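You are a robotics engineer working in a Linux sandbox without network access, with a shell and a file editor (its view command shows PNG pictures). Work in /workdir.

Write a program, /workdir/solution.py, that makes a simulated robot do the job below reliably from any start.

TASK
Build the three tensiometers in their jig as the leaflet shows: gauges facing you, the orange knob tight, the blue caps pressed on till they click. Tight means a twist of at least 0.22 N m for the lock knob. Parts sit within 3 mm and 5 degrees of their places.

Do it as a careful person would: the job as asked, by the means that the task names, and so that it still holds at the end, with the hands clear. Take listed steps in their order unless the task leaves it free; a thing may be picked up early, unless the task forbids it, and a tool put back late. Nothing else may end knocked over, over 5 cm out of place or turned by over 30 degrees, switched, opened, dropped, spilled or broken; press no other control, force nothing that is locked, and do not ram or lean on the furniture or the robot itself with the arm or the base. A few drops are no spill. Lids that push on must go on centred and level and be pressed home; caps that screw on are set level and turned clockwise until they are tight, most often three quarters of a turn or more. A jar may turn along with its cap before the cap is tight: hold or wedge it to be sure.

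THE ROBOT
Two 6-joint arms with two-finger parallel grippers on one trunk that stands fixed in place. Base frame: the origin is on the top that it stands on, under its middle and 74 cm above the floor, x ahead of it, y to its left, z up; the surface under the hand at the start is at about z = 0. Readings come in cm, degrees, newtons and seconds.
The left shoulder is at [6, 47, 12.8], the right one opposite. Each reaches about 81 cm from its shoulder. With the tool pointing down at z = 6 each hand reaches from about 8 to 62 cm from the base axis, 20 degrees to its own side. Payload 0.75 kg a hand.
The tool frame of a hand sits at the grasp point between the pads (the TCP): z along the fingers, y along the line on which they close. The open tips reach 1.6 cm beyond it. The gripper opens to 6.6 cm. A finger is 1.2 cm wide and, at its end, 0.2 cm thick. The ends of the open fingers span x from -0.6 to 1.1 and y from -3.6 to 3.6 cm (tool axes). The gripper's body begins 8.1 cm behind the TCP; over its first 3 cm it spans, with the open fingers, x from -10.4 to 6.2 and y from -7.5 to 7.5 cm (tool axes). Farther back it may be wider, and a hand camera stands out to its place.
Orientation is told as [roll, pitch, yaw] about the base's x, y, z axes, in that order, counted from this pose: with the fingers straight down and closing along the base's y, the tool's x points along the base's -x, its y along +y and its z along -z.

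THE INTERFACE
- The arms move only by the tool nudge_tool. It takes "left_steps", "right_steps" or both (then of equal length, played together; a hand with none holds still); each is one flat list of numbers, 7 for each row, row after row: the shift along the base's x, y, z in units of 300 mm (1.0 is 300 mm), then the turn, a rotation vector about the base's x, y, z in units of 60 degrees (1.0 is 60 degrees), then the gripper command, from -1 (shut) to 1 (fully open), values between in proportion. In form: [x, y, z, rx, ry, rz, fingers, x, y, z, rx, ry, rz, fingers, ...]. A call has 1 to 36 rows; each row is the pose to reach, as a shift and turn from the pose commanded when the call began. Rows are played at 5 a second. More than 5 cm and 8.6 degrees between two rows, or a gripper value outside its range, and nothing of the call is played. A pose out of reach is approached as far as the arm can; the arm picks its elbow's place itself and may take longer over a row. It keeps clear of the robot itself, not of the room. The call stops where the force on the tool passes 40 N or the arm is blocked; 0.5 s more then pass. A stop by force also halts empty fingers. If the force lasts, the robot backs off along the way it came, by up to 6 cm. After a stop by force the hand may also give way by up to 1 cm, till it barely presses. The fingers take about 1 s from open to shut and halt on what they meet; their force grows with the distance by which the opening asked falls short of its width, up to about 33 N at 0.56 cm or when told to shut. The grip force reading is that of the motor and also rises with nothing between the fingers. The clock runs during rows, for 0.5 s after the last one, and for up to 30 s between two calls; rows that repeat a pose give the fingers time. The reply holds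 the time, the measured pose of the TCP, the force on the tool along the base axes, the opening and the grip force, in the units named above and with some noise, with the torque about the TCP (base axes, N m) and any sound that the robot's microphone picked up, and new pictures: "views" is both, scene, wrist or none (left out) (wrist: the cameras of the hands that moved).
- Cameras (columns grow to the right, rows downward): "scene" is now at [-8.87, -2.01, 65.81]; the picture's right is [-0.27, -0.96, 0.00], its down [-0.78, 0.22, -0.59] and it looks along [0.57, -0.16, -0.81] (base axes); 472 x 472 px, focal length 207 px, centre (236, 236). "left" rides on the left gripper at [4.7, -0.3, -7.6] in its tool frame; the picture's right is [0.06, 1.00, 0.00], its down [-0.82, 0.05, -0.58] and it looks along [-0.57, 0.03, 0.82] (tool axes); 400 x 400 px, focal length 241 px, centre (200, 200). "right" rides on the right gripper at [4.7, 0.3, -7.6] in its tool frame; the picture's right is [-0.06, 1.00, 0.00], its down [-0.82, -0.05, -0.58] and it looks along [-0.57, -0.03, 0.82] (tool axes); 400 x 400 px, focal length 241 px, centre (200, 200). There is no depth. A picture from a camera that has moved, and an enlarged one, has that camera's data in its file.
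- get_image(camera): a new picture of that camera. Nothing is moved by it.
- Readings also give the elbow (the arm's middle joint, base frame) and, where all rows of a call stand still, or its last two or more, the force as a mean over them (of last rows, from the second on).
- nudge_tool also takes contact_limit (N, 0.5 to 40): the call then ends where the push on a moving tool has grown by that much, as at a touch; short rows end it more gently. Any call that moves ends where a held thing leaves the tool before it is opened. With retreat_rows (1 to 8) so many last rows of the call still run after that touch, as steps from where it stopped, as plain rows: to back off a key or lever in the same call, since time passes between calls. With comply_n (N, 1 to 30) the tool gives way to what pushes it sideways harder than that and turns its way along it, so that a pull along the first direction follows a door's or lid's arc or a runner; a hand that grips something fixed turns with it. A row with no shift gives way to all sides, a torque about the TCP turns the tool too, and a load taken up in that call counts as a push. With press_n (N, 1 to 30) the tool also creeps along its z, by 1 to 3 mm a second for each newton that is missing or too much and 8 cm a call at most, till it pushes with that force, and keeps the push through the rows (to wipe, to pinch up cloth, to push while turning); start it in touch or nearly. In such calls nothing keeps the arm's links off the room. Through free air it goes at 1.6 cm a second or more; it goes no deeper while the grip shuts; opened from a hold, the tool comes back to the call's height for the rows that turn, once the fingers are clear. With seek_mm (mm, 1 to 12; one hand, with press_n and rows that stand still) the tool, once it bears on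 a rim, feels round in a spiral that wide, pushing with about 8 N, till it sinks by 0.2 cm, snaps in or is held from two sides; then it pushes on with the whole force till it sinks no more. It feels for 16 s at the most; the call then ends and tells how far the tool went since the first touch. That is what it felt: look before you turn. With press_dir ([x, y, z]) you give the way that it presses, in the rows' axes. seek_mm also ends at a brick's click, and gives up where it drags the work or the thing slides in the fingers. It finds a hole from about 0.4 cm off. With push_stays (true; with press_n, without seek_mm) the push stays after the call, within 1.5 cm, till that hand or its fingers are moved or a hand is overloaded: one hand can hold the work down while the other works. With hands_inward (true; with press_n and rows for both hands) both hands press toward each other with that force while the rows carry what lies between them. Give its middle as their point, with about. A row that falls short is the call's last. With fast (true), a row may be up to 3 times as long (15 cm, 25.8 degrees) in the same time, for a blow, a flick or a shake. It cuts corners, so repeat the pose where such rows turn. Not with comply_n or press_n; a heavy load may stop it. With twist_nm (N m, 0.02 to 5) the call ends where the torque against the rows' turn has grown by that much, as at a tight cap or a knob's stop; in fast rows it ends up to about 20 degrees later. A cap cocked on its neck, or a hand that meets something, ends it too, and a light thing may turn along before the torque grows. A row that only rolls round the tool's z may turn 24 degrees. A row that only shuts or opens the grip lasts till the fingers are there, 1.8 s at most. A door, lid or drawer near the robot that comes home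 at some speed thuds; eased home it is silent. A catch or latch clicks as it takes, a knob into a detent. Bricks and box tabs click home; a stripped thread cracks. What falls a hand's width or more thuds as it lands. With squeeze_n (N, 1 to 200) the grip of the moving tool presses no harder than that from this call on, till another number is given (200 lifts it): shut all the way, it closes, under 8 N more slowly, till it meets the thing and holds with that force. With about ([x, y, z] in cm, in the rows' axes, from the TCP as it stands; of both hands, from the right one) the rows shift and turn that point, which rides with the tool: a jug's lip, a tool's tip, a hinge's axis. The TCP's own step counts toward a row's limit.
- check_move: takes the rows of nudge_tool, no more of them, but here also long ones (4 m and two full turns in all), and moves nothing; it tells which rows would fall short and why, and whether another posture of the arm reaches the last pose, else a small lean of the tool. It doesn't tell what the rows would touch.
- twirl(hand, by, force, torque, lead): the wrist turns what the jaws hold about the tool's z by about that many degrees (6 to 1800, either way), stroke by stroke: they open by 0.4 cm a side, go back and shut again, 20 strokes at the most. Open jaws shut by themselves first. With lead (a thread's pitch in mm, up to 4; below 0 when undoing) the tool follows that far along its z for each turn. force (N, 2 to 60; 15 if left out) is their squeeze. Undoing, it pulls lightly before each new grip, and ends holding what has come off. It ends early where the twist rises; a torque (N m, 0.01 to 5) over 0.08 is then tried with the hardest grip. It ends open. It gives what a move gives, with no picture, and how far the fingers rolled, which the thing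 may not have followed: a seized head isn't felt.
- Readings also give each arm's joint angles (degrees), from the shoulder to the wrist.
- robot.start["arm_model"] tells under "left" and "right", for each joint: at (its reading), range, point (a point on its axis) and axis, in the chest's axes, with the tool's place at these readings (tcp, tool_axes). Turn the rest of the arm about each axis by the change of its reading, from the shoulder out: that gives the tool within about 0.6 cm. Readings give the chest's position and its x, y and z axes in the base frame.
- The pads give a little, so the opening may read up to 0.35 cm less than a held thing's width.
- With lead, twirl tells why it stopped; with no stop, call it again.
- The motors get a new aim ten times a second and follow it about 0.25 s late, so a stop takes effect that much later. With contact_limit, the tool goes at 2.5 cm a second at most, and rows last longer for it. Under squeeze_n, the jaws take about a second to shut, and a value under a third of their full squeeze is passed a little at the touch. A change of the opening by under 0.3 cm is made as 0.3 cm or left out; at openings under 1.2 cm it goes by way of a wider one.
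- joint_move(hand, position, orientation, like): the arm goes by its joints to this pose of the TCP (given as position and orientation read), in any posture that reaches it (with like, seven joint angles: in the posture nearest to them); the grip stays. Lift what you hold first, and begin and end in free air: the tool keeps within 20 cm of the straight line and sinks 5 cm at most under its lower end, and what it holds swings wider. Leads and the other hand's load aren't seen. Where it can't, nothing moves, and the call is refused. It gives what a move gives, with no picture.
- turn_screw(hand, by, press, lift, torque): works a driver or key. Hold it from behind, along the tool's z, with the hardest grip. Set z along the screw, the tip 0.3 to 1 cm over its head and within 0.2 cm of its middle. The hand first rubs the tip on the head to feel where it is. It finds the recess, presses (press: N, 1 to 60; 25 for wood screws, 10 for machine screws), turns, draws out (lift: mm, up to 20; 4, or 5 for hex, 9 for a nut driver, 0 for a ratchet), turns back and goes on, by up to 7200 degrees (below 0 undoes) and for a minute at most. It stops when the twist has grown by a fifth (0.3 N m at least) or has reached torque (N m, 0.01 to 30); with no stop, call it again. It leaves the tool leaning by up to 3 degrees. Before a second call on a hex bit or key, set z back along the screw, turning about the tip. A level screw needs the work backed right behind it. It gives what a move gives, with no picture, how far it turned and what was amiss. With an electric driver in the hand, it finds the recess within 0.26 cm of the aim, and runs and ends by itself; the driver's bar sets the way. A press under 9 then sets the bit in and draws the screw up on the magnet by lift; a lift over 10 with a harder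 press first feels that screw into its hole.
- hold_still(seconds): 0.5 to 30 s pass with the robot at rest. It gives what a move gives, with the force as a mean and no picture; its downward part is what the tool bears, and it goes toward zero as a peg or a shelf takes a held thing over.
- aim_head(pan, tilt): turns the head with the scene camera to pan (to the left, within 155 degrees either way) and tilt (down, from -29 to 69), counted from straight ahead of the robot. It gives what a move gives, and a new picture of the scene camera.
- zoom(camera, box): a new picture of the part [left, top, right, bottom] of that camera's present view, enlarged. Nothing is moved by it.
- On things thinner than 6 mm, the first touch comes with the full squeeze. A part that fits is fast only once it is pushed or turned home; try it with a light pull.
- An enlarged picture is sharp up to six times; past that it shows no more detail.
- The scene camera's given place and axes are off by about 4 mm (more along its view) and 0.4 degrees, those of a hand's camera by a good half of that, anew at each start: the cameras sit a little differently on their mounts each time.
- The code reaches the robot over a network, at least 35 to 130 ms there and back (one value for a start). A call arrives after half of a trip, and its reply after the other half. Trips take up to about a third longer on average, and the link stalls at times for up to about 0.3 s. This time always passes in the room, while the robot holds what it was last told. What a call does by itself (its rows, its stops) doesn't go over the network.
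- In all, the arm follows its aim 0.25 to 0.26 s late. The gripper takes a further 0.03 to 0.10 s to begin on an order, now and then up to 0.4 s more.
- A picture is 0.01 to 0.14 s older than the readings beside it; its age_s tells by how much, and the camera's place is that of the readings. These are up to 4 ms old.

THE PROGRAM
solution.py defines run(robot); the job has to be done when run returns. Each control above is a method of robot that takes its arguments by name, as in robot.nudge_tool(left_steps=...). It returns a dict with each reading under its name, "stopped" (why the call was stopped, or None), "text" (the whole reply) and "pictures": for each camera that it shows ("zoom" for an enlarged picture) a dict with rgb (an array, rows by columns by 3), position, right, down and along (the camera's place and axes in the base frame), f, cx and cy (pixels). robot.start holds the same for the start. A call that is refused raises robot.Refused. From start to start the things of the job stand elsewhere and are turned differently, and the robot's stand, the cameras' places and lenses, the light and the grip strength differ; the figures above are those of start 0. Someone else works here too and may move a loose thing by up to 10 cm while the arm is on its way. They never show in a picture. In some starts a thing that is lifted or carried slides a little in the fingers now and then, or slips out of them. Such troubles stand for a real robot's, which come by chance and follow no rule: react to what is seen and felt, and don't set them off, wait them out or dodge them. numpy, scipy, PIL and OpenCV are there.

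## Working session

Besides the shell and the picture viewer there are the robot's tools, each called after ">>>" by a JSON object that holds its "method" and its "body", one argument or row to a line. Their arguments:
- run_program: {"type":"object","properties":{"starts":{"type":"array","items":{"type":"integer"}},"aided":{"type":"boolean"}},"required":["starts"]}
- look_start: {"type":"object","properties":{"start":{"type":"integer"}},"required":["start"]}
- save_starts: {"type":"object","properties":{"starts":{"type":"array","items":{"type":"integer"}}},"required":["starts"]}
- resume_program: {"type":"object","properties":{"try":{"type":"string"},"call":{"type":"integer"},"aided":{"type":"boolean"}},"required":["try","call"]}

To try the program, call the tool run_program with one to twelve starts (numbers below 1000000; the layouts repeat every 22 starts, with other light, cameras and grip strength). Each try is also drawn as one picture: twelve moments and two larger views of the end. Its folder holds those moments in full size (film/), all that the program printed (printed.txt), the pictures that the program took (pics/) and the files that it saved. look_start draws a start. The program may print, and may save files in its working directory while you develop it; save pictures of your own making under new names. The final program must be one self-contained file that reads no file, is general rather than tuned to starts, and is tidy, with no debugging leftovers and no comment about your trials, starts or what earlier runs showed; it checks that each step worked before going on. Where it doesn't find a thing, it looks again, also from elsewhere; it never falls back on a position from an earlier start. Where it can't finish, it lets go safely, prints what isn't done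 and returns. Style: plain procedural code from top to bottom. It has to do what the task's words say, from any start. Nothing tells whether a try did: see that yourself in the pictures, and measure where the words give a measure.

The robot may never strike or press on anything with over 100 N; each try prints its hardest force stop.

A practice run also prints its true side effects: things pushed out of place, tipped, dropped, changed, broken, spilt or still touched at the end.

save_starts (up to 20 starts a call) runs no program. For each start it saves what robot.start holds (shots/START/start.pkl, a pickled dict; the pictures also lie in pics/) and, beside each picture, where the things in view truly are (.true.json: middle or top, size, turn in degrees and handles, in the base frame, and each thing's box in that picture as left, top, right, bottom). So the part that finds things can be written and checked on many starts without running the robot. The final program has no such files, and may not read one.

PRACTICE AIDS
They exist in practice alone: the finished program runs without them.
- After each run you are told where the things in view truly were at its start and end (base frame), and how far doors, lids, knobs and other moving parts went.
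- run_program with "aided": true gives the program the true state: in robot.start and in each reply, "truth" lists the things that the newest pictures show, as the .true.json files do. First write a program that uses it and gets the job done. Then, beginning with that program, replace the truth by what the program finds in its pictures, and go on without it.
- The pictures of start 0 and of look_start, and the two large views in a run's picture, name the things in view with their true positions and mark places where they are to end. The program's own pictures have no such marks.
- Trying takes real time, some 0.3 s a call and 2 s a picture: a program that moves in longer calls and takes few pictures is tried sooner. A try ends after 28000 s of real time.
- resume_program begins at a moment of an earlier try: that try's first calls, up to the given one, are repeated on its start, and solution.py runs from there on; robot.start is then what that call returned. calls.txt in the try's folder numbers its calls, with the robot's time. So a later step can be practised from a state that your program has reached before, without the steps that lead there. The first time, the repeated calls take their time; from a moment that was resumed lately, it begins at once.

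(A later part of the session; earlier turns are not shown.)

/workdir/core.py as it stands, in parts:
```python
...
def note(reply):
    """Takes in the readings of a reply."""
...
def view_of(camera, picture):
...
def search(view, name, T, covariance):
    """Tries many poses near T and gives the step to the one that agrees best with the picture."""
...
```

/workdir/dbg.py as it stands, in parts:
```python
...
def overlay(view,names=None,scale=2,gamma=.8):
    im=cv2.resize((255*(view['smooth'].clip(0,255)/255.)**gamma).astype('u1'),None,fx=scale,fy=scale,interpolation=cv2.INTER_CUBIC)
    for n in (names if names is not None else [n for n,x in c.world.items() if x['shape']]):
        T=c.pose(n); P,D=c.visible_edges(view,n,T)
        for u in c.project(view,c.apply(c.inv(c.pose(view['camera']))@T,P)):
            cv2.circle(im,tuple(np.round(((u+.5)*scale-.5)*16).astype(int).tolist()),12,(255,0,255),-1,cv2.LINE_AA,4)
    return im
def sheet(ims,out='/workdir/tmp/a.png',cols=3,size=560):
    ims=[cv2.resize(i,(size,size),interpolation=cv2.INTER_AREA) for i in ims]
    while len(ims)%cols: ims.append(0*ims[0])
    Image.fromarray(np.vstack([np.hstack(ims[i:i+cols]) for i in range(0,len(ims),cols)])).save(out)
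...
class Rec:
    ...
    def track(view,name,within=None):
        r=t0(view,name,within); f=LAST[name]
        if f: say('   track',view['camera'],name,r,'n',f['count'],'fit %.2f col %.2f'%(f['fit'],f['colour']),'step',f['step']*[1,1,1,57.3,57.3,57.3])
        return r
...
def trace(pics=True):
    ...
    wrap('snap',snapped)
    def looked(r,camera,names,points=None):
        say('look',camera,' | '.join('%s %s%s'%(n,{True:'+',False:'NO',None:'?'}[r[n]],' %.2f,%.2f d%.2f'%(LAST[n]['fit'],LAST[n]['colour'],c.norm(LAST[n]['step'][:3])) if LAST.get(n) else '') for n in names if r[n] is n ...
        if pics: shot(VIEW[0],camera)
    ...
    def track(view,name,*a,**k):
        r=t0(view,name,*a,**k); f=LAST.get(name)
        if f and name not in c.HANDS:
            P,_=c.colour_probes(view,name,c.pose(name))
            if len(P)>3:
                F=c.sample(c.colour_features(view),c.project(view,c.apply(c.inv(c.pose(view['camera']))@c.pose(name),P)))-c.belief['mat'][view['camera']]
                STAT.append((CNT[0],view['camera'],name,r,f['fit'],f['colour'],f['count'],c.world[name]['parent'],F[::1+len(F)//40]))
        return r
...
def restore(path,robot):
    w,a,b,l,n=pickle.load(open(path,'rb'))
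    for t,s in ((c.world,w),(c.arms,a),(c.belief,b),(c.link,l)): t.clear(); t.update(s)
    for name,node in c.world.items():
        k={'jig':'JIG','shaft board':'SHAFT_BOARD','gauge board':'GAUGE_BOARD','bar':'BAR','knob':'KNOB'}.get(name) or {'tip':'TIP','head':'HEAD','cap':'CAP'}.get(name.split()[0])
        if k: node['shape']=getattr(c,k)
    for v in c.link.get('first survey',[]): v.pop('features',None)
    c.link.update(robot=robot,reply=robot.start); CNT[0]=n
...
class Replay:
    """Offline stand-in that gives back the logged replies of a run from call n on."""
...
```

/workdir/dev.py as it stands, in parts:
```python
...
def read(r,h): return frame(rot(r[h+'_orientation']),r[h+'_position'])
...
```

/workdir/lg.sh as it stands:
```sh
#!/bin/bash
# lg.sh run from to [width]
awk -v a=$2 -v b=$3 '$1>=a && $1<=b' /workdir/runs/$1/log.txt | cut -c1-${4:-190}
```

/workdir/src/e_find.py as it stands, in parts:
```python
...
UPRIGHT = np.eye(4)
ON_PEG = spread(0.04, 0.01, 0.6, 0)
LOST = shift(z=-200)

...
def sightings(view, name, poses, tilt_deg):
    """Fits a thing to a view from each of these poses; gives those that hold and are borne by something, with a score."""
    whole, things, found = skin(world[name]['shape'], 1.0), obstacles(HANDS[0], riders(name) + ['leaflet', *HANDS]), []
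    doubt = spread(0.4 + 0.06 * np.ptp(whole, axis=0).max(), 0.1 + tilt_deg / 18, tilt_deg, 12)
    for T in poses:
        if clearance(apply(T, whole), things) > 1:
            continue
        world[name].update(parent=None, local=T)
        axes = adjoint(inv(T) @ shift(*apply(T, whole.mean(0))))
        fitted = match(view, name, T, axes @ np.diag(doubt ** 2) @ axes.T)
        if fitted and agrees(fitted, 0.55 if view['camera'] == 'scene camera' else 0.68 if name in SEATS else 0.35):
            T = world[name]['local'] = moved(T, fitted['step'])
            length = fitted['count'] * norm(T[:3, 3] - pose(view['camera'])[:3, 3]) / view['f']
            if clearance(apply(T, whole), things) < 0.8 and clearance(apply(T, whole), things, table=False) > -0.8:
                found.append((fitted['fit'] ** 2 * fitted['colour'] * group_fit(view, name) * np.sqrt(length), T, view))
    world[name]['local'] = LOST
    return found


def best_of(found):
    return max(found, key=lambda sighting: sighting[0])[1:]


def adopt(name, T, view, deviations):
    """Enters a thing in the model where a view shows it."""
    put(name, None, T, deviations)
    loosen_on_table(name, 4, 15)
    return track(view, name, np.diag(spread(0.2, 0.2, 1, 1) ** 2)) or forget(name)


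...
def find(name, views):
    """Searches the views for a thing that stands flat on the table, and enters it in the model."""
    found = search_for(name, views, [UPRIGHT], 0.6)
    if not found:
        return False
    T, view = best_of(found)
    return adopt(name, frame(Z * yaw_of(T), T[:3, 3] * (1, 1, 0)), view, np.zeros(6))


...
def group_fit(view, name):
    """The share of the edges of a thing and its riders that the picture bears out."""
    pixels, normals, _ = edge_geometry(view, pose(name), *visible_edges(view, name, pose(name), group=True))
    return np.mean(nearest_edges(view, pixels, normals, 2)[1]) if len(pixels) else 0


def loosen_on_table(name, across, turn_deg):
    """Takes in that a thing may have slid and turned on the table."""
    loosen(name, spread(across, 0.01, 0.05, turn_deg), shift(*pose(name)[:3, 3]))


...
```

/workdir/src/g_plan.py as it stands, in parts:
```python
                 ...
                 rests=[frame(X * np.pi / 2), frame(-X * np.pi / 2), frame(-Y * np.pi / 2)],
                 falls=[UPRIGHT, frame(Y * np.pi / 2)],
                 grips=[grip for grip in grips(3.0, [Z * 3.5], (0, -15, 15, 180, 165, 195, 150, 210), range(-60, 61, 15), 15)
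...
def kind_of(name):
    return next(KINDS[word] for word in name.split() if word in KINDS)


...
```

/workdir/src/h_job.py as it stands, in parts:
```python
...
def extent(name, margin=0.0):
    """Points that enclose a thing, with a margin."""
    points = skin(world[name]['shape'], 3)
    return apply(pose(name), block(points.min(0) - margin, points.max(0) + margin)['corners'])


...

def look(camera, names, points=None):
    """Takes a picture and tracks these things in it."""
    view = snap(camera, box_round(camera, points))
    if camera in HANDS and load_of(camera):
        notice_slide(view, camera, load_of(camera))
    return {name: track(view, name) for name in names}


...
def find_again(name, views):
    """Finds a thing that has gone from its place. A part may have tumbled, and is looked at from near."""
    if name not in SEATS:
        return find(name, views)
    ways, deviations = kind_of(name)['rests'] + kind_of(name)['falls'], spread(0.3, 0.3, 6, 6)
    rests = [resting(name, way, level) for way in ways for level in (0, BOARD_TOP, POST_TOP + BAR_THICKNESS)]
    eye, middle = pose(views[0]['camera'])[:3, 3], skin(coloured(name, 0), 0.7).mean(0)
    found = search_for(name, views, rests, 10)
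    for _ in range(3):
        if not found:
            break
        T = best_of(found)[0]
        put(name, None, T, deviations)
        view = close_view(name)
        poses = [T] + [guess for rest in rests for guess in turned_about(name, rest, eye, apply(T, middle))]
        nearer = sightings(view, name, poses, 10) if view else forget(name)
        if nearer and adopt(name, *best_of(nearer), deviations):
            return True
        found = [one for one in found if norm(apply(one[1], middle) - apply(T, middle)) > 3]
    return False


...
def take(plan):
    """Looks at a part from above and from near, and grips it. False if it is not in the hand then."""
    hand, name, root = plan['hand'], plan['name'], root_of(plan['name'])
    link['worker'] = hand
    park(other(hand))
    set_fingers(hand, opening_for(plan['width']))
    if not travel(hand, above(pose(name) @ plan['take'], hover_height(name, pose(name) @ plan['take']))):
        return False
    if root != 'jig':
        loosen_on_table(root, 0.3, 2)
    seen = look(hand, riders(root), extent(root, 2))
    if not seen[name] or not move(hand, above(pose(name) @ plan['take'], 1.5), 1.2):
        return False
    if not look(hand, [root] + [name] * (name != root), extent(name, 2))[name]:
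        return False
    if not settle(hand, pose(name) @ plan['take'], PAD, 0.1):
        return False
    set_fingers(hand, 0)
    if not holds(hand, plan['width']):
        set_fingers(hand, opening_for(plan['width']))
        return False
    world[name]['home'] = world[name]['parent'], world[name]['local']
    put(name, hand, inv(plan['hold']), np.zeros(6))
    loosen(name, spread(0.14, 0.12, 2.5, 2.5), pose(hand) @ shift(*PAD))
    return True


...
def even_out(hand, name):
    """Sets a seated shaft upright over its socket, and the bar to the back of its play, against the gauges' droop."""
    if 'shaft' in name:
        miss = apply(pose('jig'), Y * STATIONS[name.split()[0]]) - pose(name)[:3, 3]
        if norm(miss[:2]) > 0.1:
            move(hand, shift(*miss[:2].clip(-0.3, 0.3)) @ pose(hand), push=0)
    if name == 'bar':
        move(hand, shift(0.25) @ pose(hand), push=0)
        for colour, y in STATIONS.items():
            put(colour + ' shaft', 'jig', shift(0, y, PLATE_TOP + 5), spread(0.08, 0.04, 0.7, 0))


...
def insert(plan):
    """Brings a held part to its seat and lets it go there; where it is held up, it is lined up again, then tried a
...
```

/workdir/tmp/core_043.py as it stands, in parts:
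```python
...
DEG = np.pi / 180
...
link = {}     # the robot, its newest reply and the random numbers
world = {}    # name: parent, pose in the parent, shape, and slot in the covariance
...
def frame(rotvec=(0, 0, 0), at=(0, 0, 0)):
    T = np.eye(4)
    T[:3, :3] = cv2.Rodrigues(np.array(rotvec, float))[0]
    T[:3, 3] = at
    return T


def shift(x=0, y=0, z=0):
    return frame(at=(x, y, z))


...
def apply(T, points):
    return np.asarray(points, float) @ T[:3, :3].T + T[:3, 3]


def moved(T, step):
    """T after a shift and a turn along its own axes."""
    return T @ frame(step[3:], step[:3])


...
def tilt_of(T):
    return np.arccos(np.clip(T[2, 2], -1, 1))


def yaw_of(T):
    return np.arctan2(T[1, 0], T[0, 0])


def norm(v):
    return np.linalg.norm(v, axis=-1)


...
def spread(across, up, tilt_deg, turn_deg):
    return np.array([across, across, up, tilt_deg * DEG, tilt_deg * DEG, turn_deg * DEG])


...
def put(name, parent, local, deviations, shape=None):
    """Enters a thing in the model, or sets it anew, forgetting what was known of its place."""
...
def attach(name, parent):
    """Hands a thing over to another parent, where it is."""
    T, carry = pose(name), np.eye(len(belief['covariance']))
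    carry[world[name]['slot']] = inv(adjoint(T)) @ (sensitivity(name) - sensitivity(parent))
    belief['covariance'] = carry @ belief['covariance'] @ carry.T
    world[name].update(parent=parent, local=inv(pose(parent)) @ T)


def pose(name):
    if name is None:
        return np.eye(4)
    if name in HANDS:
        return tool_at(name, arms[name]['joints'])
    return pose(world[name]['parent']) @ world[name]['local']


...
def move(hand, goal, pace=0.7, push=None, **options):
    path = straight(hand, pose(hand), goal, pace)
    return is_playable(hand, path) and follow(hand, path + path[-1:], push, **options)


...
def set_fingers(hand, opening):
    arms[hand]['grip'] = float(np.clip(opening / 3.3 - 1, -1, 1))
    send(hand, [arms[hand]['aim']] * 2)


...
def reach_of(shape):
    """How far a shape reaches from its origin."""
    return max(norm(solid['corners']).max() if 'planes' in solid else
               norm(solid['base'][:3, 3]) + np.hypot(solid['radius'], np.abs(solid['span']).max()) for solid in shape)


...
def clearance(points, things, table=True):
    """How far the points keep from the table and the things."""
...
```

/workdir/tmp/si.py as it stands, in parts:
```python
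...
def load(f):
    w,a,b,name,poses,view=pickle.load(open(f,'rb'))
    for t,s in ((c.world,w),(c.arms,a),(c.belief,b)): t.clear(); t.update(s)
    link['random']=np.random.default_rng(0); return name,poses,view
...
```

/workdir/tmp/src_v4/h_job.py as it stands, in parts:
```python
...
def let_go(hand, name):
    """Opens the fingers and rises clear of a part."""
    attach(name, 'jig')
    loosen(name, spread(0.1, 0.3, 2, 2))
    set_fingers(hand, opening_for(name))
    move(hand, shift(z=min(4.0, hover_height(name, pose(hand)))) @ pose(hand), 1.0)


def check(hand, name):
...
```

```bash
cd /workdir && ./lg.sh 043_start85 300 372 170 | grep -v "text: *$\|  move\|every row" | head -60; echo; grep -B12 -A8 "CHECK.*False" runs/043_start90/log.txt | cut -c1-160
```

```text
301 PLAN knob right at [ 22.94 -49.12   0.  ] tilt 0 (head -1 lean -0 z 2.4) (head 61 lean -0 z 14.1) spin 0 w 2.90
302 fingers right 4.70 4.75 0.10
304 travel right True t 453.60 q [ -8. -14. 138.  -2.  58.  -7.] miss [-0.04 -0.06  0.13]
305 look right knob NO 0.00,0.00 d0.00 
305 TAKE ['knob'] False
306 travel right True t 456.80 q [ -0. -19.  95.  -2.  96.  -1.] miss [-0.06  0.1   0.09]
309 SIGHT scene camera knob 456 0.41 [36.  33.2  0.8] t95 y-31; 0.28 [41.2 22.   2.1] t97 y125; 0.16 [35.6 33.3  1.7] t88 y33;
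309 SIGHT scene camera knob 190 1.90 [ 20.5 -57.5  -0.2] t5 y-0; 1.24 [ 20.8 -58.1   0.8] t48 y111; 1.22 [ 20.6 -58.2   0.6] t46 y111;
310 fingers right 6.60 6.60 0.00
311 travel right True t 470.20 q [-36. -23. 131.  -2.  73.  -0.] miss [ 0.02 -0.03  0.09]
311 TAKE_VANTAGE ['right'] True
312 SIGHT right camera knob 115 1.46 [ 21.6 -58.7  -1.5] t20 y-166; 1.15 [ 20.8 -58.8  -0.8] t20 y66; 1.15 [ 21.1 -58.7  -0.7] t23 y124;
312 ADOPT knob True [ 21.55 -58.86  -1.69] tilt 20 yaw -171 fit 0.83 col 1.00
312 FIND_AGAIN ['knob'] True
312 LOCATE ['knob'] True
312 PLAN knob none
313 travel right True t 477.20 q [ -1. -19.  95.  -1.  96.  -1.] miss [ 0.1   0.07 -0.1 ]
316 SIGHT scene camera knob 456 0.46 [37.  32.3  1.2] t52 y6; 0.37 [31.2 28.5  1. ] t55 y-178; 0.35 [31.  28.8  0.9] t52 y-150;
316 SIGHT scene camera knob 266 1.96 [ 20.5 -57.5  -0.2] t4 y-0; 1.30 [ 20.8 -58.1   0.6] t45 y120; 1.28 [ 21.  -58.1   0.6] t46 y135;
317 fingers right 6.60 6.60 0.10
318 travel right True t 489.90 q [-36. -22. 131.  -2.  73.   0.] miss [ 0.08 -0.08  0.06]
318 TAKE_VANTAGE ['right'] True
319 SIGHT right camera knob 115 1.13 [ 20.8 -58.8  -0.8] t20 y67; 1.11 [ 20.5 -58.1  -0.4] t2 y5; 1.09 [ 20.5 -58.1  -0.3] t1 y5;
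319 ADOPT knob True [ 20.9  -58.8   -0.98] tilt 18 yaw 72 fit 0.71 col 1.00
319 FIND_AGAIN ['knob'] True
319 LOCATE ['knob'] True
319 PLAN knob none
320 travel right True t 498.30 q [ -0. -19.  95.  -2.  96.  -1.] miss [-0.04  0.08 -0.02]
323 LOCATE ['knob'] True
323 PLAN knob none
326 LOCATE ['knob'] True
326 PLAN knob none
329 SIGHT scene camera knob 456 0.43 [39.2 26.2  2. ] t172 y176; 0.34 [41.2 22.   2.2] t95 y-38;
329 SIGHT scene camera knob 266 1.90 [ 20.4 -57.5  -0.2] t5 y-0; 1.36 [ 20.7 -58.2   0.8] t49 y108; 1.25 [ 20.8 -58.1   0.6] t45 y141;
330 fingers right 6.60 6.60 0.00
331 travel right True t 520.70 q [-37. -23. 132.  -2.  73.  -0.] miss [-0.    0.01  0.04]
331 TAKE_VANTAGE ['right'] True
332 SIGHT right camera knob 115 1.18 [ 20.8 -58.8  -0.9] t18 y72; 1.14 [ 20.9 -58.7  -0.6] t21 y83; 1.10 [ 20.5 -58.1  -0.4] t1 y3;
332 ADOPT knob True [ 20.9  -58.81  -1.09] tilt 16 yaw 74 fit 0.71 col 1.00
332 FIND_AGAIN ['knob'] True
332 LOCATE ['knob'] True
332 PLAN knob none
333 travel right True t 529.30 q [ -1. -19.  96.  -2.  96.  -1.] miss [-0.01 -0.1  -0.1 ]
336 LOCATE ['knob'] True
336 PLAN knob none
339 LOCATE ['knob'] True
339 PLAN knob none
339 FIT knob False [ -5.18 -38.93 -12.72 -12.99   8.43  72.5 ] t 529.30
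339 CHECKPOINT knob 339
339 PLAN knob none
342 LOCATE ['knob'] True
342 PLAN knob none
345 SIGHT scene camera knob 456 0.63 [38.4 25.7  2.4] t51 y30; 0.51 [37.1 32.3  1.2] t53 y29; 0.50 [35.9 33.2  0.8] t95 y-36;
345 SIGHT scene camera knob 266 1.87 [ 20.4 -57.5  -0.2] t5 y1; 1.26 [ 20.9 -58.    0.7] t47 y137; 1.22 [ 20.7 -58.1   0.8] t48 y115;
346 fingers right 6.60 6.60 0.00
347 travel right True t 561.00 q [-37. -23. 131.  -1.  74.  -0.] miss [0.11 0.03 0.15]
347 TAKE_VANTAGE ['right'] True
348 SIGHT right camera knob 115 1.33 [ 20.9 -58.7  -0.8] t17 y67; 1.27 [ 20.9 -58.7  -0.6] t19 y121; 1.27 [ 20.4 -58.2  -0.8] t7 y2;
348 ADOPT knob True [ 20.88 -58.74  -0.86] tilt 17 yaw 69 fit 0.78 col 1.00
348 FIND_AGAIN ['knob'] True

677   move r  miss [ 0.01 -0.06  0.34] 0.5deg push 3.83 F [-0.1, -0.4, 8.9] h 0.79 gap 2.31
678   move r  miss [0.11 0.05 0.27] 0.8deg push 7.61 F [3.1, 1.0, 13.3] h 0.70 gap 2.31
679   move r  miss [ 0.06 -0.02  0.25] 0.4deg push 12.65 F [1.1, -0.7, 15.1] h 0.61 gap 2.31
680   move r  miss [0.19 0.1  0.06] 0.5deg push 19.36 F [4.4, 2.9, 18.8] h 0.32 gap 2.31
681   move r  miss [0.19 0.01 0.58] 1.6deg push 19.36 F [4.9, 4.0, 17.6] h 0.30 gap 2.31
682   move r  miss [ 0.2  -0.04  0.58] 1.5deg push 22.00 F [1.4, -1.5, 23.0] h 0.27 gap 2.31
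683 LOWER ['cap 2'] 0.27
684 fingers right 4.20 4.20 0.10
685   move r  miss [-0.1  -0.05 -0.25] 0.3deg push None F [-4.0, -5.4, -4.4]  gap 4.20
685 INSERT ['cap 2'] True
686 look right jig + 0.60,0.84 d0.02 | cap 2 + 0.34,0.95 d0.29 
687 look scene jig + 0.84,0.94 d0.01 | cap 2 + 0.32,0.75 d0.09 
687 CHECK ['right', 'cap 2'] False
688 travel right True t 1193.00 q [ -1. -18.  95.   0.  97.  -2.] miss [0.07 0.11 0.08]
691 LOCATE ['cap 2'] True
691 PLAN cap 2 right at [ 30.86 -19.04  21.5 ] tilt 7 (head -13 lean 7 z 23.6) (head 1 lean -0 z 23.2) spin 0 w 2.40
692 fingers right 4.20 4.20 0.10
693 travel right True t 1200.50 q [ 43.  18.  63.   6. 107.  56.] miss [-0.18 -0.19 -0.11]
694 look right jig + 0.77,0.77 d0.08 | bar + 0.78,0.76 d0.08 | knob + 0.64,1.00 d0.02 | head 0 + 0.97,1.00 d0.03 | head 1 + 0.73,0.97 d0.02 | cap 1 + 0.83,0.93 
695   move r  miss [0.07 0.01 0.06] 0.2deg push None F [0.2, 1.3, 3.3]  gap 4.20
696 look right jig + 0.77,0.86 d0.10 | cap 2 + 0.37,0.90 d0.10 
```

```bash
cd /workdir && ./lg.sh 043_start85 348 385 170 | grep -v "text: *$\|  move\|every row" | head -30; ls runs/*/si_*.pkl | wc -l; ls -d runs/*/ | tail -75 | sed 's/runs\///' | tr '\n' ' '; for d in runs/*/; do n=$(ls $d/si_* 2>/dev/null | wc -l); [ $n -gt 0 ] && echo -n "$(basename $d):$n "; done
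```

```text
348 SIGHT right camera knob 115 1.33 [ 20.9 -58.7  -0.8] t17 y67; 1.27 [ 20.9 -58.7  -0.6] t19 y121; 1.27 [ 20.4 -58.2  -0.8] t7 y2;
348 ADOPT knob True [ 20.88 -58.74  -0.86] tilt 17 yaw 69 fit 0.78 col 1.00
348 FIND_AGAIN ['knob'] True
348 LOCATE ['knob'] True
348 PLAN knob right at [ 20.88 -58.74  -0.86] tilt 17 (head -49 lean 29 z 1.7) (head -44 lean 45 z 13.9) spin 0 w 2.90
349 fingers right 4.70 4.71 0.00
350 travel right True t 568.60 q [-42.  13. 120.   2.  79.   5.] miss [-0.13  0.   -0.  ]
351 look right knob + 0.50,1.00 d0.47 
353 look right knob + 0.53,1.00 d0.06 
357 fingers right 0 2.86 25.90
357 TAKE ['knob'] True
358 LIFT ['knob'] True
359 travel right True t 581.30 q [28. 13. 98. 41. 90. 63.] miss [-0.06  0.07  0.09]
360 look right jig + 0.86,1.00 d0.23 | knob + 0.51,1.00 d0.16 
361 look scene jig + 0.75,0.99 d0.07 | knob NO 0.06,0.88 d0.03 
363 look right jig + 0.90,0.96 d0.04 | knob + 0.57,1.00 d0.01 
369 LINE_UP ['knob'] True
375 LOWER ['knob'] 0.04
376 fingers right 4.70 4.66 0.10
377 INSERT ['knob'] True
378 look right jig + 0.88,0.69 d0.05 | knob + 0.56,1.00 d0.31 
379 look scene jig + 0.75,1.00 d0.10 | knob + 0.71,0.97 d0.05 
379 CHECK ['right', 'knob'] True
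379 FIT knob True [ 0.04 -0.09  0.38 -1.13  1.24 -4.  ] t 600.90
380 fingers right 3.90 3.85 0.00
381 travel right True t 610.40 q [ 53.   8.  94.  -2.  80. -83.] miss [0.1  0.09 0.02]
382 look right jig + 0.71,0.94 d0.08 | bar + 0.89,0.80 d0.08 | knob + 0.49,0.89 d0.06 
384 fingers right 0 2.86 26.00
355
022_start9/ 023_start9/ 024_start10/ 024_start11/ 024_start12/ 024_start13/ 024_start15/ 024_start18/ 024_start21/ 024_start9/ 025_start22/ 026_start23/ 026_start24/ 026_start26/ 026_start27/ 026_start30/ 026_start36/ 026_start38/ 026_start39/ 026_start41/ 026_start42/ 027_start24/ 027_start42/ 028_start24/ 029_start24/ 030_start24/ 031_start24/ 032_start24/ 033_start24/ 034_start3/ 034_start6/ 035_start6/ 036_start3/ 037_start25/ 037_start29/ 037_start31/ 038_start29/ 039_start31/ 040_start29/ 041_start45/ 041_start47/ 041_start49/ 041_start50/ 041_start51/ 041_start52/ 041_start53/ 041_start54/ 041_start56/ 041_start57/ 041_start64/ 041_start65/ 042_start66/ 042_start68/ 042_start70/ 042_start77/ 042_start78/ 042_start80/ 042_start81/ 042_start82/ 042_start83/ 042_start84/ 042_start85/ 042_start87/ 043_start77/ 043_start80/ 043_start85/ 043_start88/ 043_start89/ 043_start90/ 043_start91/ 043_start92/ 043_start93/ 043_start94/ 043_start95/ 043_start96/ 031_start24:5 032_start24:3 033_start24:3 034_start6:14 035_start6:10 036_start3:3 037_start25:58 037_start29:15 037_start31:3 040_start29:3 041_start45:16 041_start47:30 041_start49:3 041_start50:6 041_start51:9 041_start52:2 041_start54:5 041_start56:23 041_start57:75 041_start64:20 041_start65:4 042_start66:4 042_start80:3 042_start85:3 042_start87:4 043_start85:12 043_start91:12 043_start93:4 043_start95:3 
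```

```bash
cd /workdir && python3 - <<'E'
def sub(f,a,b):
    f='src/'+f; s=open(f).read(); assert s.count(a)==1,(f,a,s.count(a)); open(f,'w').write(s.replace(a,b))
sub('e_find.py',"""    doubt = spread(0.4 + 0.06 * np.ptp(whole, axis=0).max(), 0.1 + tilt_deg / 18, tilt_deg, 12)
""","""    doubt = spread(0.4 + 0.06 * np.ptp(whole, axis=0).max(), 0.1 + tilt_deg / 18, tilt_deg, 12)
    eye = pose(view['camera'])[:3, 3]
""")
sub('e_find.py',"""            T = world[name]['local'] = moved(T, fitted['step'])
            length = fitted['count'] * norm(T[:3, 3] - pose(view['camera'])[:3, 3]) / view['f']
            if clearance(apply(T, whole), things) < 0.8 and clearance(apply(T, whole), things, table=False) > -0.8:
                found.append((fitted['fit'] ** 2 * fitted['colour'] * group_fit(view, name) * np.sqrt(length), T, view))
""","""            T = world[name]['local'] = moved(T, fitted['step'])
            length = fitted['count'] * norm(T[:3, 3] - eye) / view['f']
            score = fitted['fit'] ** 2 * fitted['colour'] * group_fit(view, name) * np.sqrt(length)
            sunk = max(0, -apply(T, whole)[:, 2].min())
            T = shift(*(eye - T[:3, 3]) * sunk / (eye[2] - T[2, 3])) @ T
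            if abs(clearance(apply(T, whole), things)) < 0.8:
                found.append((score / (1 + (sunk / 1.5) ** 4), T, view))
""")
sub('e_find.py','''def adopt(name, T, view, deviations):
    """Enters a thing in the model where a view shows it."""
    put(name, None, T, deviations)
''','''def flat(T):
    return frame(Z * yaw_of(T), T[:3, 3] * (1, 1, 0))


def adopt(name, T, view):
    """Enters a thing in the model where a view shows it; one that is about upright on the table stands flat."""
    if tilt_of(T) < 25 * DEG and T[2, 3] < 0.5:
        put(name, None, flat(T), np.zeros(6))
    else:
        put(name, None, T, TUMBLED)
''')
sub('e_find.py',"return adopt(name, frame(Z * yaw_of(T), T[:3, 3] * (1, 1, 0)), view, np.zeros(6))","return adopt(name, flat(T), view)")
sub('e_find.py',"LOST = shift","TUMBLED = spread(0.3, 0.3, 6, 6)\nLOST = shift")
h='h_job.py'
sub(h,"""    ways, deviations = kind_of(name)['rests'] + kind_of(name)['falls'], spread(0.3, 0.3, 6, 6)
""","""    ways = kind_of(name)['rests'] + kind_of(name)['falls']
""")
sub(h,"put(name, None, T, deviations)","put(name, None, T, TUMBLED)")
sub(h,"adopt(name, *best_of(nearer), deviations)","adopt(name, *best_of(nearer))")
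sub(h,'''def look(camera, names, points=None):''','''def look(camera, names, points=None, **demands):''')
sub(h,"return {name: track(view, name) for name in names}","return {name: track(view, name, **demands) for name in names}")
sub(h,"""        loosen_on_table(root, 0.3, 2)
""","""        loosen_on_table(root, 0.3, 2)
        if not look(hand, [root], extent(root, 2), least=0.78)[root]:
            loosen_on_table(root, reach_of(world[root]['shape']) / 8, 6)
""")
sub(h,"""        move(hand, shift(0.25) @ pose(hand), push=0)
""","""        attach(name, 'jig')
        middle = pose(hand)
        set_fingers(hand, 5.0)
        for goal in (shift(0.95) @ middle, middle):
            move(hand, goal, 0.2, push=0)
""")
sub(h,'''    """Sets a seated shaft upright over its socket, and the bar to the back of its play, against the gauges' droop."""''',
'''    """Sets a seated shaft upright over its socket. Pushes the bar to the back of its play with one finger,
    for the gauges' weight will lean the shafts to the front."""''')
sub('g_plan.py',"falls=[UPRIGHT, frame(Y * np.pi / 2)],","falls=[UPRIGHT] + [frame(Y * np.pi / 2) @ frame(Z * roll * DEG) for roll in (0, 45, -45)],")
E
sed -i 's/def looked(r,camera,names,points=None):/def looked(r,camera,names,points=None,**k):/' dbg.py
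python3 build.py; cp tmp/core_043.py tmp/core_old.py
cat > tmp/si_reg.py <<'E'
import sys; sys.path.insert(0,'/workdir'); sys.path.insert(0,'/workdir/tmp')
import pickle, glob, copy, re, numpy as np, dbg, core, core_old
files=sorted(f for f in glob.glob('/workdir/runs/0[34]*/si_*.pkl'))
k=0
for f in files:
    w,a,b,name,poses,view=pickle.load(open(f,'rb'))
    if view['camera']=='scene camera' or not any(s in f for s in sys.argv[2:]): continue
    k+=1
    if k%2!=int(sys.argv[1]): continue
    out=[]
    for c in (core,):
        for t,s in ((c.world,w),(c.arms,a),(c.belief,b)): t.clear(); t.update(copy.deepcopy(s))
        c.link['random']=np.random.default_rng(0)
        try: found=c.sightings(dict(view,maps={}),name,poses,10)
        except Exception as e: out.append(repr(e)); continue
        found=sorted(found,key=lambda o:-o[0])
        out+=['%.2f %s t%.0f;'%(sc,T[:3,3].round(1),c.tilt_of(T)*57.3) for sc,T,_ in found[:2]]
        if found:
            r=c.adopt(name,*c.best_of(found)); out.append('=> %s %s t%.0f'%(r,c.pose(name)[:3,3].round(1),c.tilt_of(c.pose(name))*57.3))
    n=int(f.split('si_')[1][:4]); old=[l for l in open(f.split('si_')[0]+'log.txt') if l.startswith('%d ADOPT'%n)]
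    print(f.split('/')[-2],n,name,*out,'| OLD',old[0].split(name)[1].split('yaw')[0] if old else None,flush=True)
E
export OMP_NUM_THREADS=1; (timeout 550 python3 tmp/si_reg.py 0 042_ 043_ 041_start5[0-4] 041_start49 041_start50 041_start51 041_start54 041_start65 040_ 036_ 037_start31 > tmp/r0.txt 2>&1 &  timeout 550 python3 tmp/si_reg.py 1 042_ 043_ 041_start49 041_start50 041_start51 041_start54 041_start65 040_ 036_ 037_start31 > tmp/r1.txt 2>&1; wait); cat tmp/r0.txt tmp/r1.txt | sort | cut -c1-220
```

```text
036_start3 85 tip 1 1.79 [22.   5.1  0.7] t65; 1.74 [22.   5.1  0.7] t65; => True [22.   5.1  0.7] t65 | OLD  True [22.05  5.08  0.65] tilt 65 
037_start31 499 head 1 1.98 [ 36.3 -53.7   2. ] t21; 1.94 [ 36.3 -53.7   2. ] t21; => True [ 36.3 -53.7   2. ] t21 | OLD  True [ 36.34 -53.73   2.03] tilt 21 
040_start29 168 yellow shaft 2.19 [33.1 -5.   1.2] t89; 2.13 [33.1 -5.   1.2] t89; => True [33.1 -5.   1.1] t89 | OLD  True [33.15 -5.    1.14] tilt 89 
041_start49 630 cap 2 1.40 [ 14.4 -30.6   0.1] t0; 1.37 [ 14.4 -30.6   0.1] t0; => True [ 14.4 -30.6   0. ] t0 | OLD  True [ 14.36 -30.56   0.05] tilt 0 
041_start50 152 red shaft 1.87 [33.1  9.3  2.6] t90; 1.60 [37.6 15.3  2.8] t89; => True [33.1  9.3  2.6] t90 | OLD  True [33.15  9.28  2.64] tilt 90 
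041_start50 649 cap 2 1.17 [  9.1 -29.    0. ] t0; 0.95 [  9.1 -29.    0. ] t0; => True [  9.2 -28.9  -0. ] t0 | OLD  True [  9.14 -28.85  -0.19] tilt 0 
041_start51 560 cap 0 | OLD None
041_start51 627 cap 1 0.55 [ 38.3 -22.5  10.8] t11; 0.46 [ 37.5 -21.7  12.3] t103; => True [ 38.2 -22.6  10.9] t11 | OLD None
041_start51 636 cap 1 | OLD None
041_start51 697 cap 2 0.62 [ 38.1 -22.5  10.9] t12; => True [ 38.2 -22.5  10.8] t12 | OLD None
041_start51 706 cap 2 | OLD None
041_start51 734 cap 2 0.59 [ 38.2 -22.5  10.9] t11; 0.42 [ 37.4 -21.6  12.3] t101; => True [ 38.2 -22.5  10.8] t11 | OLD None
041_start51 743 cap 2 | OLD None
041_start51 771 cap 2 0.53 [ 37.9 -22.6  12. ] t98; 0.47 [ 37.8 -22.5  12.1] t97; => True [ 38.  -22.6  12. ] t98 | OLD None
041_start51 774 cap 2 1.12 [ 36.3 -22.3  11.9] t1; => True [ 36.3 -22.3  11.8] t1 | OLD  True [ 36.26 -22.28  11.81] tilt 1 
041_start54 177 yellow shaft 1.60 [31.9 15.9  2.1] t19; 0.86 [32.1 15.3  2. ] t20; => True [31.9 15.9  2.1] t19 | OLD  True [31.94 15.9   2.09] tilt 19 
041_start54 636 cap 2 1.52 [  8.3 -20.5   0. ] t1; 1.27 [  8.3 -20.6   0. ] t1; => True [  8.3 -20.5  -0. ] t0 | OLD  True [  8.26 -20.4   -0.13] tilt 1 
041_start65 565 head 1 1.46 [ 32.9 -21.9   1.6] t92; 1.45 [ 32.9 -21.9   1.7] t92; => True [ 32.9 -21.9   1.6] t92 | OLD  True [ 32.87 -21.85   1.63] tilt 92 
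042_start66 299 knob 1.28 [ 32.1 -55.3   0. ] t2; 1.27 [ 32.1 -55.3   0. ] t3; => True [ 32.1 -55.3  -0. ] t0 | OLD  True [ 32.31 -55.44  -0.34] tilt 3 
042_start80 300 bar 4.50 [ 22.7 -10.2   0.1] t0; 3.49 [ 22.6 -10.5   0.7] t10; => True [ 22.6 -10.2   0. ] t0 | OLD  True [ 22.6  -10.46   0.59] tilt 10 
042_start85 1123 head 0 1.90 [ 35.1 -26.2   2.3] t32; 1.31 [ 35.  -26.1   2.2] t30; => True [ 35.1 -26.2   2.3] t32 | OLD  True [ 35.06 -26.16   2.32] tilt 32 
042_start87 242 bar 3.77 [ 12.4 -11.9   0.1] t1; 3.75 [ 12.4 -11.9   0.1] t1; => True [ 12.4 -11.7  -0. ] t0 | OLD  True [ 12.41 -11.78   0.  ] tilt 1 
043_start85 312 knob 1.12 [ 20.5 -57.9   0.1] t5; 1.10 [ 20.4 -58.    0. ] t1; => True [ 20.4 -58.   -0. ] t0 | OLD  True [ 21.55 -58.86  -1.69] tilt 20 
043_start85 319 knob 1.18 [ 20.4 -58.    0. ] t1; 1.08 [ 20.4 -58.    0. ] t1; => True [ 20.5 -58.   -0. ] t0 | OLD  True [ 20.9  -58.8   -0.98] tilt 18 
043_start85 332 knob 1.13 [ 20.5 -57.9   0. ] t2; 1.12 [ 20.7 -58.5   0.3] t19; => True [ 20.4 -57.9  -0. ] t0 | OLD  True [ 20.9  -58.81  -1.09] tilt 16 
043_start85 348 knob 1.19 [ 20.4 -58.1   0. ] t3; 1.07 [ 20.4 -58.    0. ] t1; => True [ 20.4 -58.   -0. ] t0 | OLD  True [ 20.88 -58.74  -0.86] tilt 17 
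043_start91 560 head 2 1.63 [ 50.4 -45.7   1.8] t91; 1.48 [ 50.3 -45.7   1.9] t89; => True [ 50.4 -45.7   1.8] t91 | OLD  True [ 50.38 -45.73   1.78] tilt 91 
043_start91 570 head 2 1.59 [ 50.4 -45.7   1.8] t91; 1.45 [ 50.3 -45.6   1.9] t89; => True [ 50.4 -45.7   1.8] t91 | OLD  True [ 50.41 -45.62   1.72] tilt 89 
043_start91 583 head 2 1.63 [ 50.4 -45.7   1.8] t91; 1.53 [ 50.3 -45.7   1.9] t90; => True [ 50.4 -45.6   1.8] t90 | OLD  True [ 50.36 -45.65   1.88] tilt 90 
043_start91 619 head 2 1.60 [ 46.5 -46.9   1.7] t89; 1.54 [ 46.6 -46.9   1.7] t89; => True [ 46.6 -46.9   1.7] t89 | OLD  True [ 46.57 -46.92   1.67] tilt 88 
043_start93 299 knob 1.40 [ 29.6 -55.6   0. ] t3; 1.33 [ 29.6 -55.7   0. ] t2; => True [ 29.6 -55.7  -0. ] t0 | OLD  True [ 29.84 -55.75  -0.45] tilt 3 
043_start95 609 cap 1 1.46 [ 25.7 -43.4   0. ] t1; 1.46 [ 25.7 -43.4   0. ] t1; => True [ 25.7 -43.4  -0. ] t0 | OLD  True [ 25.68 -43.39  -0.04] tilt 1 
```

```bash
cd /workdir && sed -e 's/for c in (core,):/for c in (core_old,):/' -e 's/r=c.adopt(name,\*c.best_of(found))/r=c.adopt(name,*c.best_of(found),c.spread(.3,.3,6,6))/' tmp/si_reg.py > tmp/si_old.py; export OMP_NUM_THREADS=1; (timeout 550 python3 tmp/si_old.py 0 041_start51 > tmp/r0.txt 2>&1 &  timeout 550 python3 tmp/si_old.py 1 041_start51 > tmp/r1.txt 2>&1; wait); cat tmp/r0.txt tmp/r1.txt | sort | cut -c1-220; cat > tmp/t51.py <<'E'
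import sys; sys.path.insert(0,'/workdir')
import pickle, glob, numpy as np, dbg, core as c
ims=[]
for f in sys.argv[1:]:
    w,a,b,name,poses,view=pickle.load(open(f,'rb'))
    for t,s in ((c.world,w),(c.arms,a),(c.belief,b)): t.clear(); t.update(s)
    c.link['random']=np.random.default_rng(0)
    found=c.sightings(view,name,poses,10)
    print(f,poses[0][:3,3])
    if found: c.put(name,None,c.best_of(found)[0],np.zeros(6))
    ims.append(dbg.overlay(view,None,2))
dbg.sheet(ims,size=480)
E
python3 tmp/t51.py runs/041_start51/si_0627* runs/041_start51/si_0771* runs/041_start51/si_0774*
```

```text
041_start51 560 cap 0 | OLD None
041_start51 627 cap 1 0.55 [ 38.3 -22.5  10.8] t11; 0.46 [ 37.5 -21.7  12.3] t103; => True [ 38.2 -22.6  10.9] t11 | OLD None
041_start51 636 cap 1 | OLD None
041_start51 697 cap 2 0.62 [ 38.1 -22.5  10.9] t12; => True [ 38.2 -22.5  10.8] t12 | OLD None
041_start51 706 cap 2 | OLD None
041_start51 734 cap 2 0.59 [ 38.2 -22.5  10.9] t11; 0.42 [ 37.4 -21.6  12.3] t101; => True [ 38.2 -22.5  10.8] t11 | OLD None
041_start51 743 cap 2 | OLD None
041_start51 771 cap 2 0.53 [ 37.9 -22.6  12. ] t98; 0.47 [ 37.8 -22.5  12.1] t97; => True [ 38.  -22.6  12. ] t98 | OLD None
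041_start51 774 cap 2 1.12 [ 36.3 -22.3  11.9] t1; => True [ 36.3 -22.3  11.8] t1 | OLD  True [ 36.26 -22.28  11.81] tilt 1 
runs/041_start51/si_0627_749.pkl [ 38.37 -22.72  11.7 ]
runs/041_start51/si_0771_938.pkl [ 38.24 -22.83  11.7 ]
runs/041_start51/si_0774_942.pkl [ 37.93 -22.62  12.02]
```

View /workdir/tmp/a.png

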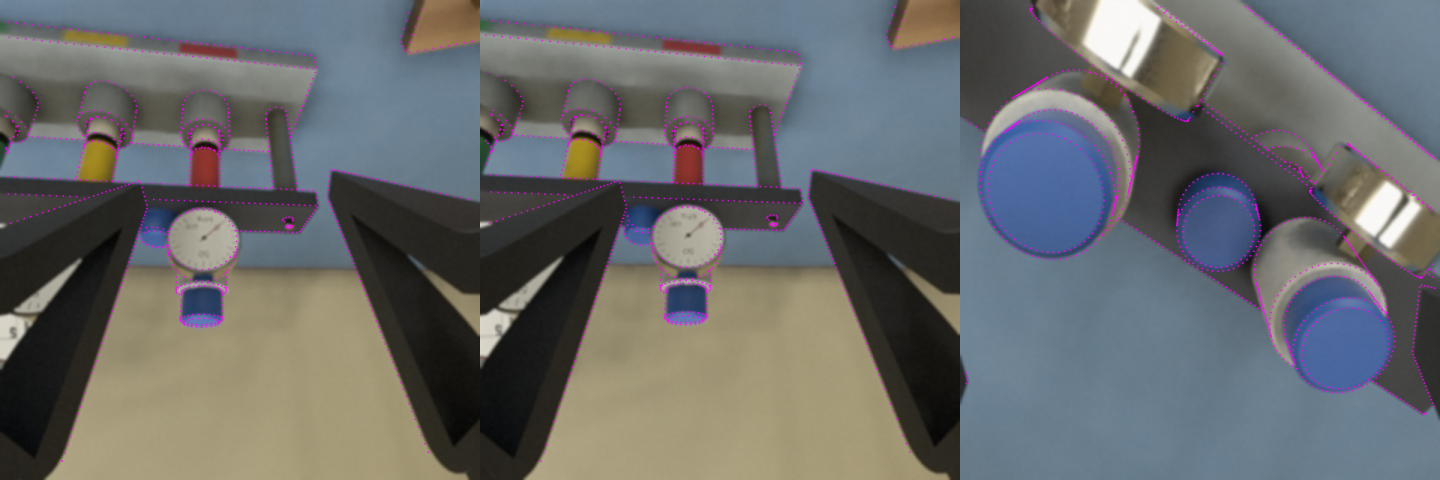

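```bash
cd /workdir && cat > tmp/t96.py <<'E'
import sys; sys.path.insert(0,'/workdir')
import pickle, glob, os, numpy as np, dbg, core as c
for run,cpn,n0,n in (('043_start96','bar',212,215),('042_start87','bar',231,234),('043_start88','bar',272,275)):
  for seed in range(4):
    R=dbg.Replay(run,n0); dbg.restore('/workdir/runs/%s/cp_%s.pkl'%(run,cpn),R); c.link['random']=np.random.default_rng(seed)
    n=min(k for k in R.files if k>n0)
    for e in R.L[n0:n]:
        if e['call']=='nudge_tool': c.note(e['r'])
    v=c.view_of('right',dbg.pic(R.files[n])); p0=c.pose('bar')
    m0=c.match; out=[]
    def match(*a): f=m0(*a); out.append('fit %.2f'%f['fit'] if f else None); return f
    c.match=match
    c.loosen_on_table('bar',.3,2)
    if not c.track(v,'bar',least=.78): c.loosen_on_table('bar',c.reach_of(c.BAR)/8,6)
    r=c.track(v,'bar'); c.match=m0
    print(run,seed,out,r,dbg.d6(c.pose('bar'),p0))
E
OMP_NUM_THREADS=1 python3 tmp/t96.py; ./lg.sh 043_start90 655 745 150 | grep -v "text: *$" | awk '/  move/ && /push None/ {next} {print}' | head -70
```

```text
043_start96 0 ['fit 0.74', 'fit 0.94'] True [ 1.57  2.4   0.01 -0.02  0.01 -0.45]
043_start96 1 ['fit 0.74', 'fit 0.94'] True [ 1.57  2.4   0.01 -0.02  0.01 -0.45]
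043_start96 2 ['fit 0.20', 'fit 0.94'] True [ 1.57  2.4   0.01 -0.02  0.01 -0.45]
043_start96 3 ['fit 0.25', 'fit 0.94'] True [ 1.57  2.4   0.01 -0.02  0.01 -0.45]
042_start87 0 ['fit 0.14', 'fit 0.77'] True [-3.35 -0.26 -0.    0.01 -0.01 -0.02]
042_start87 1 ['fit 0.15', 'fit 0.77'] True [-3.35 -0.26 -0.    0.01 -0.01 -0.02]
042_start87 2 ['fit 0.16', 'fit 0.77'] True [-3.35 -0.26 -0.    0.01 -0.01 -0.02]
042_start87 3 ['fit 0.15', 'fit 0.76'] True [-3.35 -0.26 -0.    0.02 -0.01 -0.02]
043_start88 0 ['fit 0.97', 'fit 0.97'] True [-0.06  0.12  0.   -0.01  0.   -0.02]
043_start88 1 ['fit 0.97', 'fit 0.97'] True [-0.06  0.12  0.   -0.01  0.   -0.02]
043_start88 2 ['fit 0.97', 'fit 0.97'] True [-0.06  0.12  0.   -0.01  0.   -0.02]
043_start88 3 ['fit 0.97', 'fit 0.97'] True [-0.06  0.12  0.   -0.01  0.   -0.02]
655 travel right True t 1151.80 q [ 39.  -1. 128.   0.  56.  38.] miss [0.03 0.03 0.05]
656 look right cap 2 + 0.62,0.97 d0.04 
658 look right cap 2 + 0.63,0.98 d0.03 
660 fingers right 0 2.31 24.70
660 TAKE ['cap 2'] True
661   move r  miss [ 0.05 -0.13 -0.04] 0.2deg push 0.00 F [0.0, -0.7, -3.5] h -18.57 gap 2.31
661 LIFT ['cap 2'] True
662 look scene jig + 0.79,0.94 d0.03 | head 2 + 0.80,0.98 d0.03 
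663 travel right True t 1162.20 q [ 47.  15.  67.   0. 102.  44.] miss [-0.08 -0.21 -0.26]
664 look right jig ? | head 2 + 0.77,0.92 d0.02 | cap 2 + 0.63,0.91 d0.09 
665 look scene jig + 0.84,0.96 d0.02 | head 2 + 0.81,0.95 d0.02 | cap 2 + 0.84,1.00 d0.03 
668 look right jig + 0.70,0.85 d0.03 | head 2 + 0.78,1.00 d0.04 | cap 2 + 0.65,0.94 d0.00 
671 LINE_UP ['cap 2'] True
672   move r  miss [ 0.21 -0.11  0.15] 0.3deg push 0.00 F [4.1, 4.6, 1.7] h 1.10 gap 2.31
673   move r  miss [ 0.18 -0.05  0.22] 0.8deg push 0.00 F [4.8, 4.7, 5.5] h 0.97 gap 2.31
674   move r  miss [0.04 0.07 0.33] 0.7deg push 0.00 F [2.5, 2.2, 8.8] h 0.95 gap 2.31
675   move r  miss [0.01 0.01 0.34] 0.6deg push 2.50 F [1.8, 1.9, 9.3] h 0.94 gap 2.31
676   move r  miss [ 0.01 -0.05  0.21] 0.5deg push 5.83 F [1.0, 1.3, 9.7] h 0.80 gap 2.31
677   move r  miss [ 0.01 -0.06  0.34] 0.5deg push 3.83 F [-0.1, -0.4, 8.9] h 0.79 gap 2.31
678   move r  miss [0.11 0.05 0.27] 0.8deg push 7.61 F [3.1, 1.0, 13.3] h 0.70 gap 2.31
679   move r  miss [ 0.06 -0.02  0.25] 0.4deg push 12.65 F [1.1, -0.7, 15.1] h 0.61 gap 2.31
680   move r  miss [0.19 0.1  0.06] 0.5deg push 19.36 F [4.4, 2.9, 18.8] h 0.32 gap 2.31
681   move r  miss [0.19 0.01 0.58] 1.6deg push 19.36 F [4.9, 4.0, 17.6] h 0.30 gap 2.31
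682   move r  miss [ 0.2  -0.04  0.58] 1.5deg push 22.00 F [1.4, -1.5, 23.0] h 0.27 gap 2.31
683 LOWER ['cap 2'] 0.27
684 fingers right 4.20 4.20 0.10
685 INSERT ['cap 2'] True
686 look right jig + 0.60,0.84 d0.02 | cap 2 + 0.34,0.95 d0.29 
687 look scene jig + 0.84,0.94 d0.01 | cap 2 + 0.32,0.75 d0.09 
687 CHECK ['right', 'cap 2'] False
688 travel right True t 1193.00 q [ -1. -18.  95.   0.  97.  -2.] miss [0.07 0.11 0.08]
691 LOCATE ['cap 2'] True
691 PLAN cap 2 right at [ 30.86 -19.04  21.5 ] tilt 7 (head -13 lean 7 z 23.6) (head 1 lean -0 z 23.2) spin 0 w 2.40
692 fingers right 4.20 4.20 0.10
693 travel right True t 1200.50 q [ 43.  18.  63.   6. 107.  56.] miss [-0.18 -0.19 -0.11]
694 look right jig + 0.77,0.77 d0.08 | bar + 0.78,0.76 d0.08 | knob + 0.64,1.00 d0.02 | head 0 + 0.97,1.00 d0.03 | head 1 + 0.73,0.97 d0.02 | cap 1 + 
696 look right jig + 0.77,0.86 d0.10 | cap 2 + 0.37,0.90 d0.10 
700 fingers right 0 2.29 24.80
700 TAKE ['cap 2'] True
701   move r  miss [-0.13 -0.02 -0.08] 0.2deg push 0.00 F [-4.7, -4.9, -3.9] h 2.84 gap 2.29
701 LIFT ['cap 2'] True
702 look scene jig + 0.78,0.96 d0.02 | head 2 + 0.80,0.94 d0.05 
703 travel right True t 1211.20 q [ 47.  15.  67.   1. 102.  44.] miss [ 0.01 -0.01  0.1 ]
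704 look right jig ? | head 2 + 0.77,1.00 d0.07 | cap 2 + 0.64,0.79 d0.10 
705 look scene jig + 0.85,0.93 d0.02 | head 2 + 0.81,0.96 d0.01 | cap 2 + 0.89,0.87 d0.02 
707 look right jig ? | head 2 + 0.71,0.84 d0.05 | cap 2 + 0.69,0.97 d0.01 
715 LINE_UP ['cap 2'] True
716   move r  miss [-0.04  0.04  0.36] 0.5deg push 0.00 F [1.1, 3.7, 2.7] h 1.21 gap 2.29
717   move r  miss [ 0.12  0.06 -0.15] 0.3deg push 2.50 F [0.1, 0.7, 3.3] h 0.71 gap 2.29
718   move r  miss [0.12 0.01 0.03] 0.3deg push 0.50 F [3.0, 5.0, 3.5] h 0.39 gap 2.29
719   move r  miss [0.16 0.12 0.35] 0.8deg push 0.00 F [3.2, 4.8, 4.5] h 0.14 gap 2.29
720   move r  miss [0.28 0.17 0.46] 1.1deg push 0.00 F [2.5, 2.4, 7.5] h 0.11 gap 2.29
721   move r  miss [0.26 0.08 0.44] 0.9deg push 2.50 F [1.2, 1.2, 9.9] h 0.09 gap 2.29
722   move r  miss [0.31 0.02 0.43] 1.0deg push 5.83 F [1.6, 2.1, 13.0] h 0.08 gap 2.29
723   move r  miss [0.2  0.02 0.39] 0.9deg push 10.28 F [0.6, -0.2, 14.0] h 0.04 gap 2.29
724   text: heard: snap
724   move r  miss [0.23 0.02 0.3 ] 0.7deg push 16.20 F [0.2, 2.0, 16.5] h -0.05 gap 2.29
725 LOWER ['cap 2'] -0.05
726 fingers right 4.20 4.18 0.00
727 INSERT ['cap 2'] True
728 look right jig ? | cap 2 + 0.66,0.95 d0.38 
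729 look scene jig + 0.85,0.95 d0.01 | cap 2 + 0.75,1.00 d0.04 
729 CHECK ['right', 'cap 2'] True
729 FIT cap 2 True [ 0.04  0.05  0.03  0.22 -4.43 -0.89] t 1239.40
729 PRESS_HOME ['cap 2'] True
730 travel right True t 1243.90 q [ -1. -19.  95.   0.  97.  -2.] miss [-0.    0.25  0.17]
731 look scene jig + 0.82,0.99 d0.02 | yellow shaft + 0.83,0.76 d0.00 | green shaft + 0.90,0.97 d0.01 | bar + 0.92,0.81 d0.01 | knob + 0.80,0.92 d0.02
731 STRAIGHTEN ['head 0'] True
731 STRAIGHTEN ['head 1'] True
732 fingers right 4.80 4.77 0.00
```

```bash
cd /workdir && cat > tmp/caps.py <<'E'
import re,glob,numpy as np
rows=[]
for f in sorted(glob.glob('/workdir/runs/04[1-9]_start*/log.txt')):
    cur=None
    for l in open(f):
        if "LINE_UP ['cap" in l and 'True' in l: cur=[]; snap=False
        elif cur is not None and '  move' in l:
            m=re.search(r'miss \[(.*?)\].*push ([\d.]+) .* h (-?[\d.]+)',l)
            if m: cur.append((float(m.group(2)),float(m.group(3)),np.hypot(*map(float,m.group(1).split()[:2]))))
        elif cur is not None and 'heard' in l: snap=True
        elif cur is not None and 'LOWER' in l:
            hi=[(p,h) for (p,h,_),(_,h0,_) in zip(cur[1:],cur) if p>3 and h0>.4]
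            rows.append((f.split('/')[-2],l.split()[0],snap,cur)); 
            if hi or not snap: print(f.split('/')[-2],l.split()[0],snap,' '.join('%.0f:%.2f'%(p,h) for p,h,_ in cur))
            cur=None
print(len(rows),sum(r[2] for r in rows)); print('snap push',np.percentile([r[3][-1][0] for r in rows if r[2]],[0,10,50,90,100]))
print('height before snap',np.percentile([r[3][-2][1] for r in rows if r[2]],[0,10,50,90,100]))
E
python3 tmp/caps.py | cut -c1-200
```

```text
041_start52 723 True 0:0.94 0:0.79 0:0.72 2:0.68 6:0.63 10:0.01 10:-0.03 16:-0.11 22:-0.19
041_start53 657 True 0:1.04 0:0.95 2:0.93 6:0.33 4:0.12 2:0.07 5:0.02 9:-0.03 15:-0.10
042_start84 627 True 0:0.96 0:0.93 2:0.69 0:0.69 3:0.48 1:0.28 0:0.13 0:0.10 2:0.07 6:0.05 10:0.04 16:-0.07
042_start87 598 True 0:0.81 0:0.73 2:0.70 6:0.15 4:0.04 8:0.03 13:-0.01 19:-0.11
043_start90 683 False 0:1.10 0:0.97 0:0.95 2:0.94 6:0.80 4:0.79 8:0.70 13:0.61 19:0.32 19:0.30 22:0.27
043_start91 757 False 0:1.03 0:1.02 2:0.98 6:0.96 10:0.93 16:0.12 16:0.06 22:0.03
91 89
snap push [10.28  13.752 16.2   19.888 22.   ]
height before snap [-0.11 -0.03  0.04  0.08  0.11]
```

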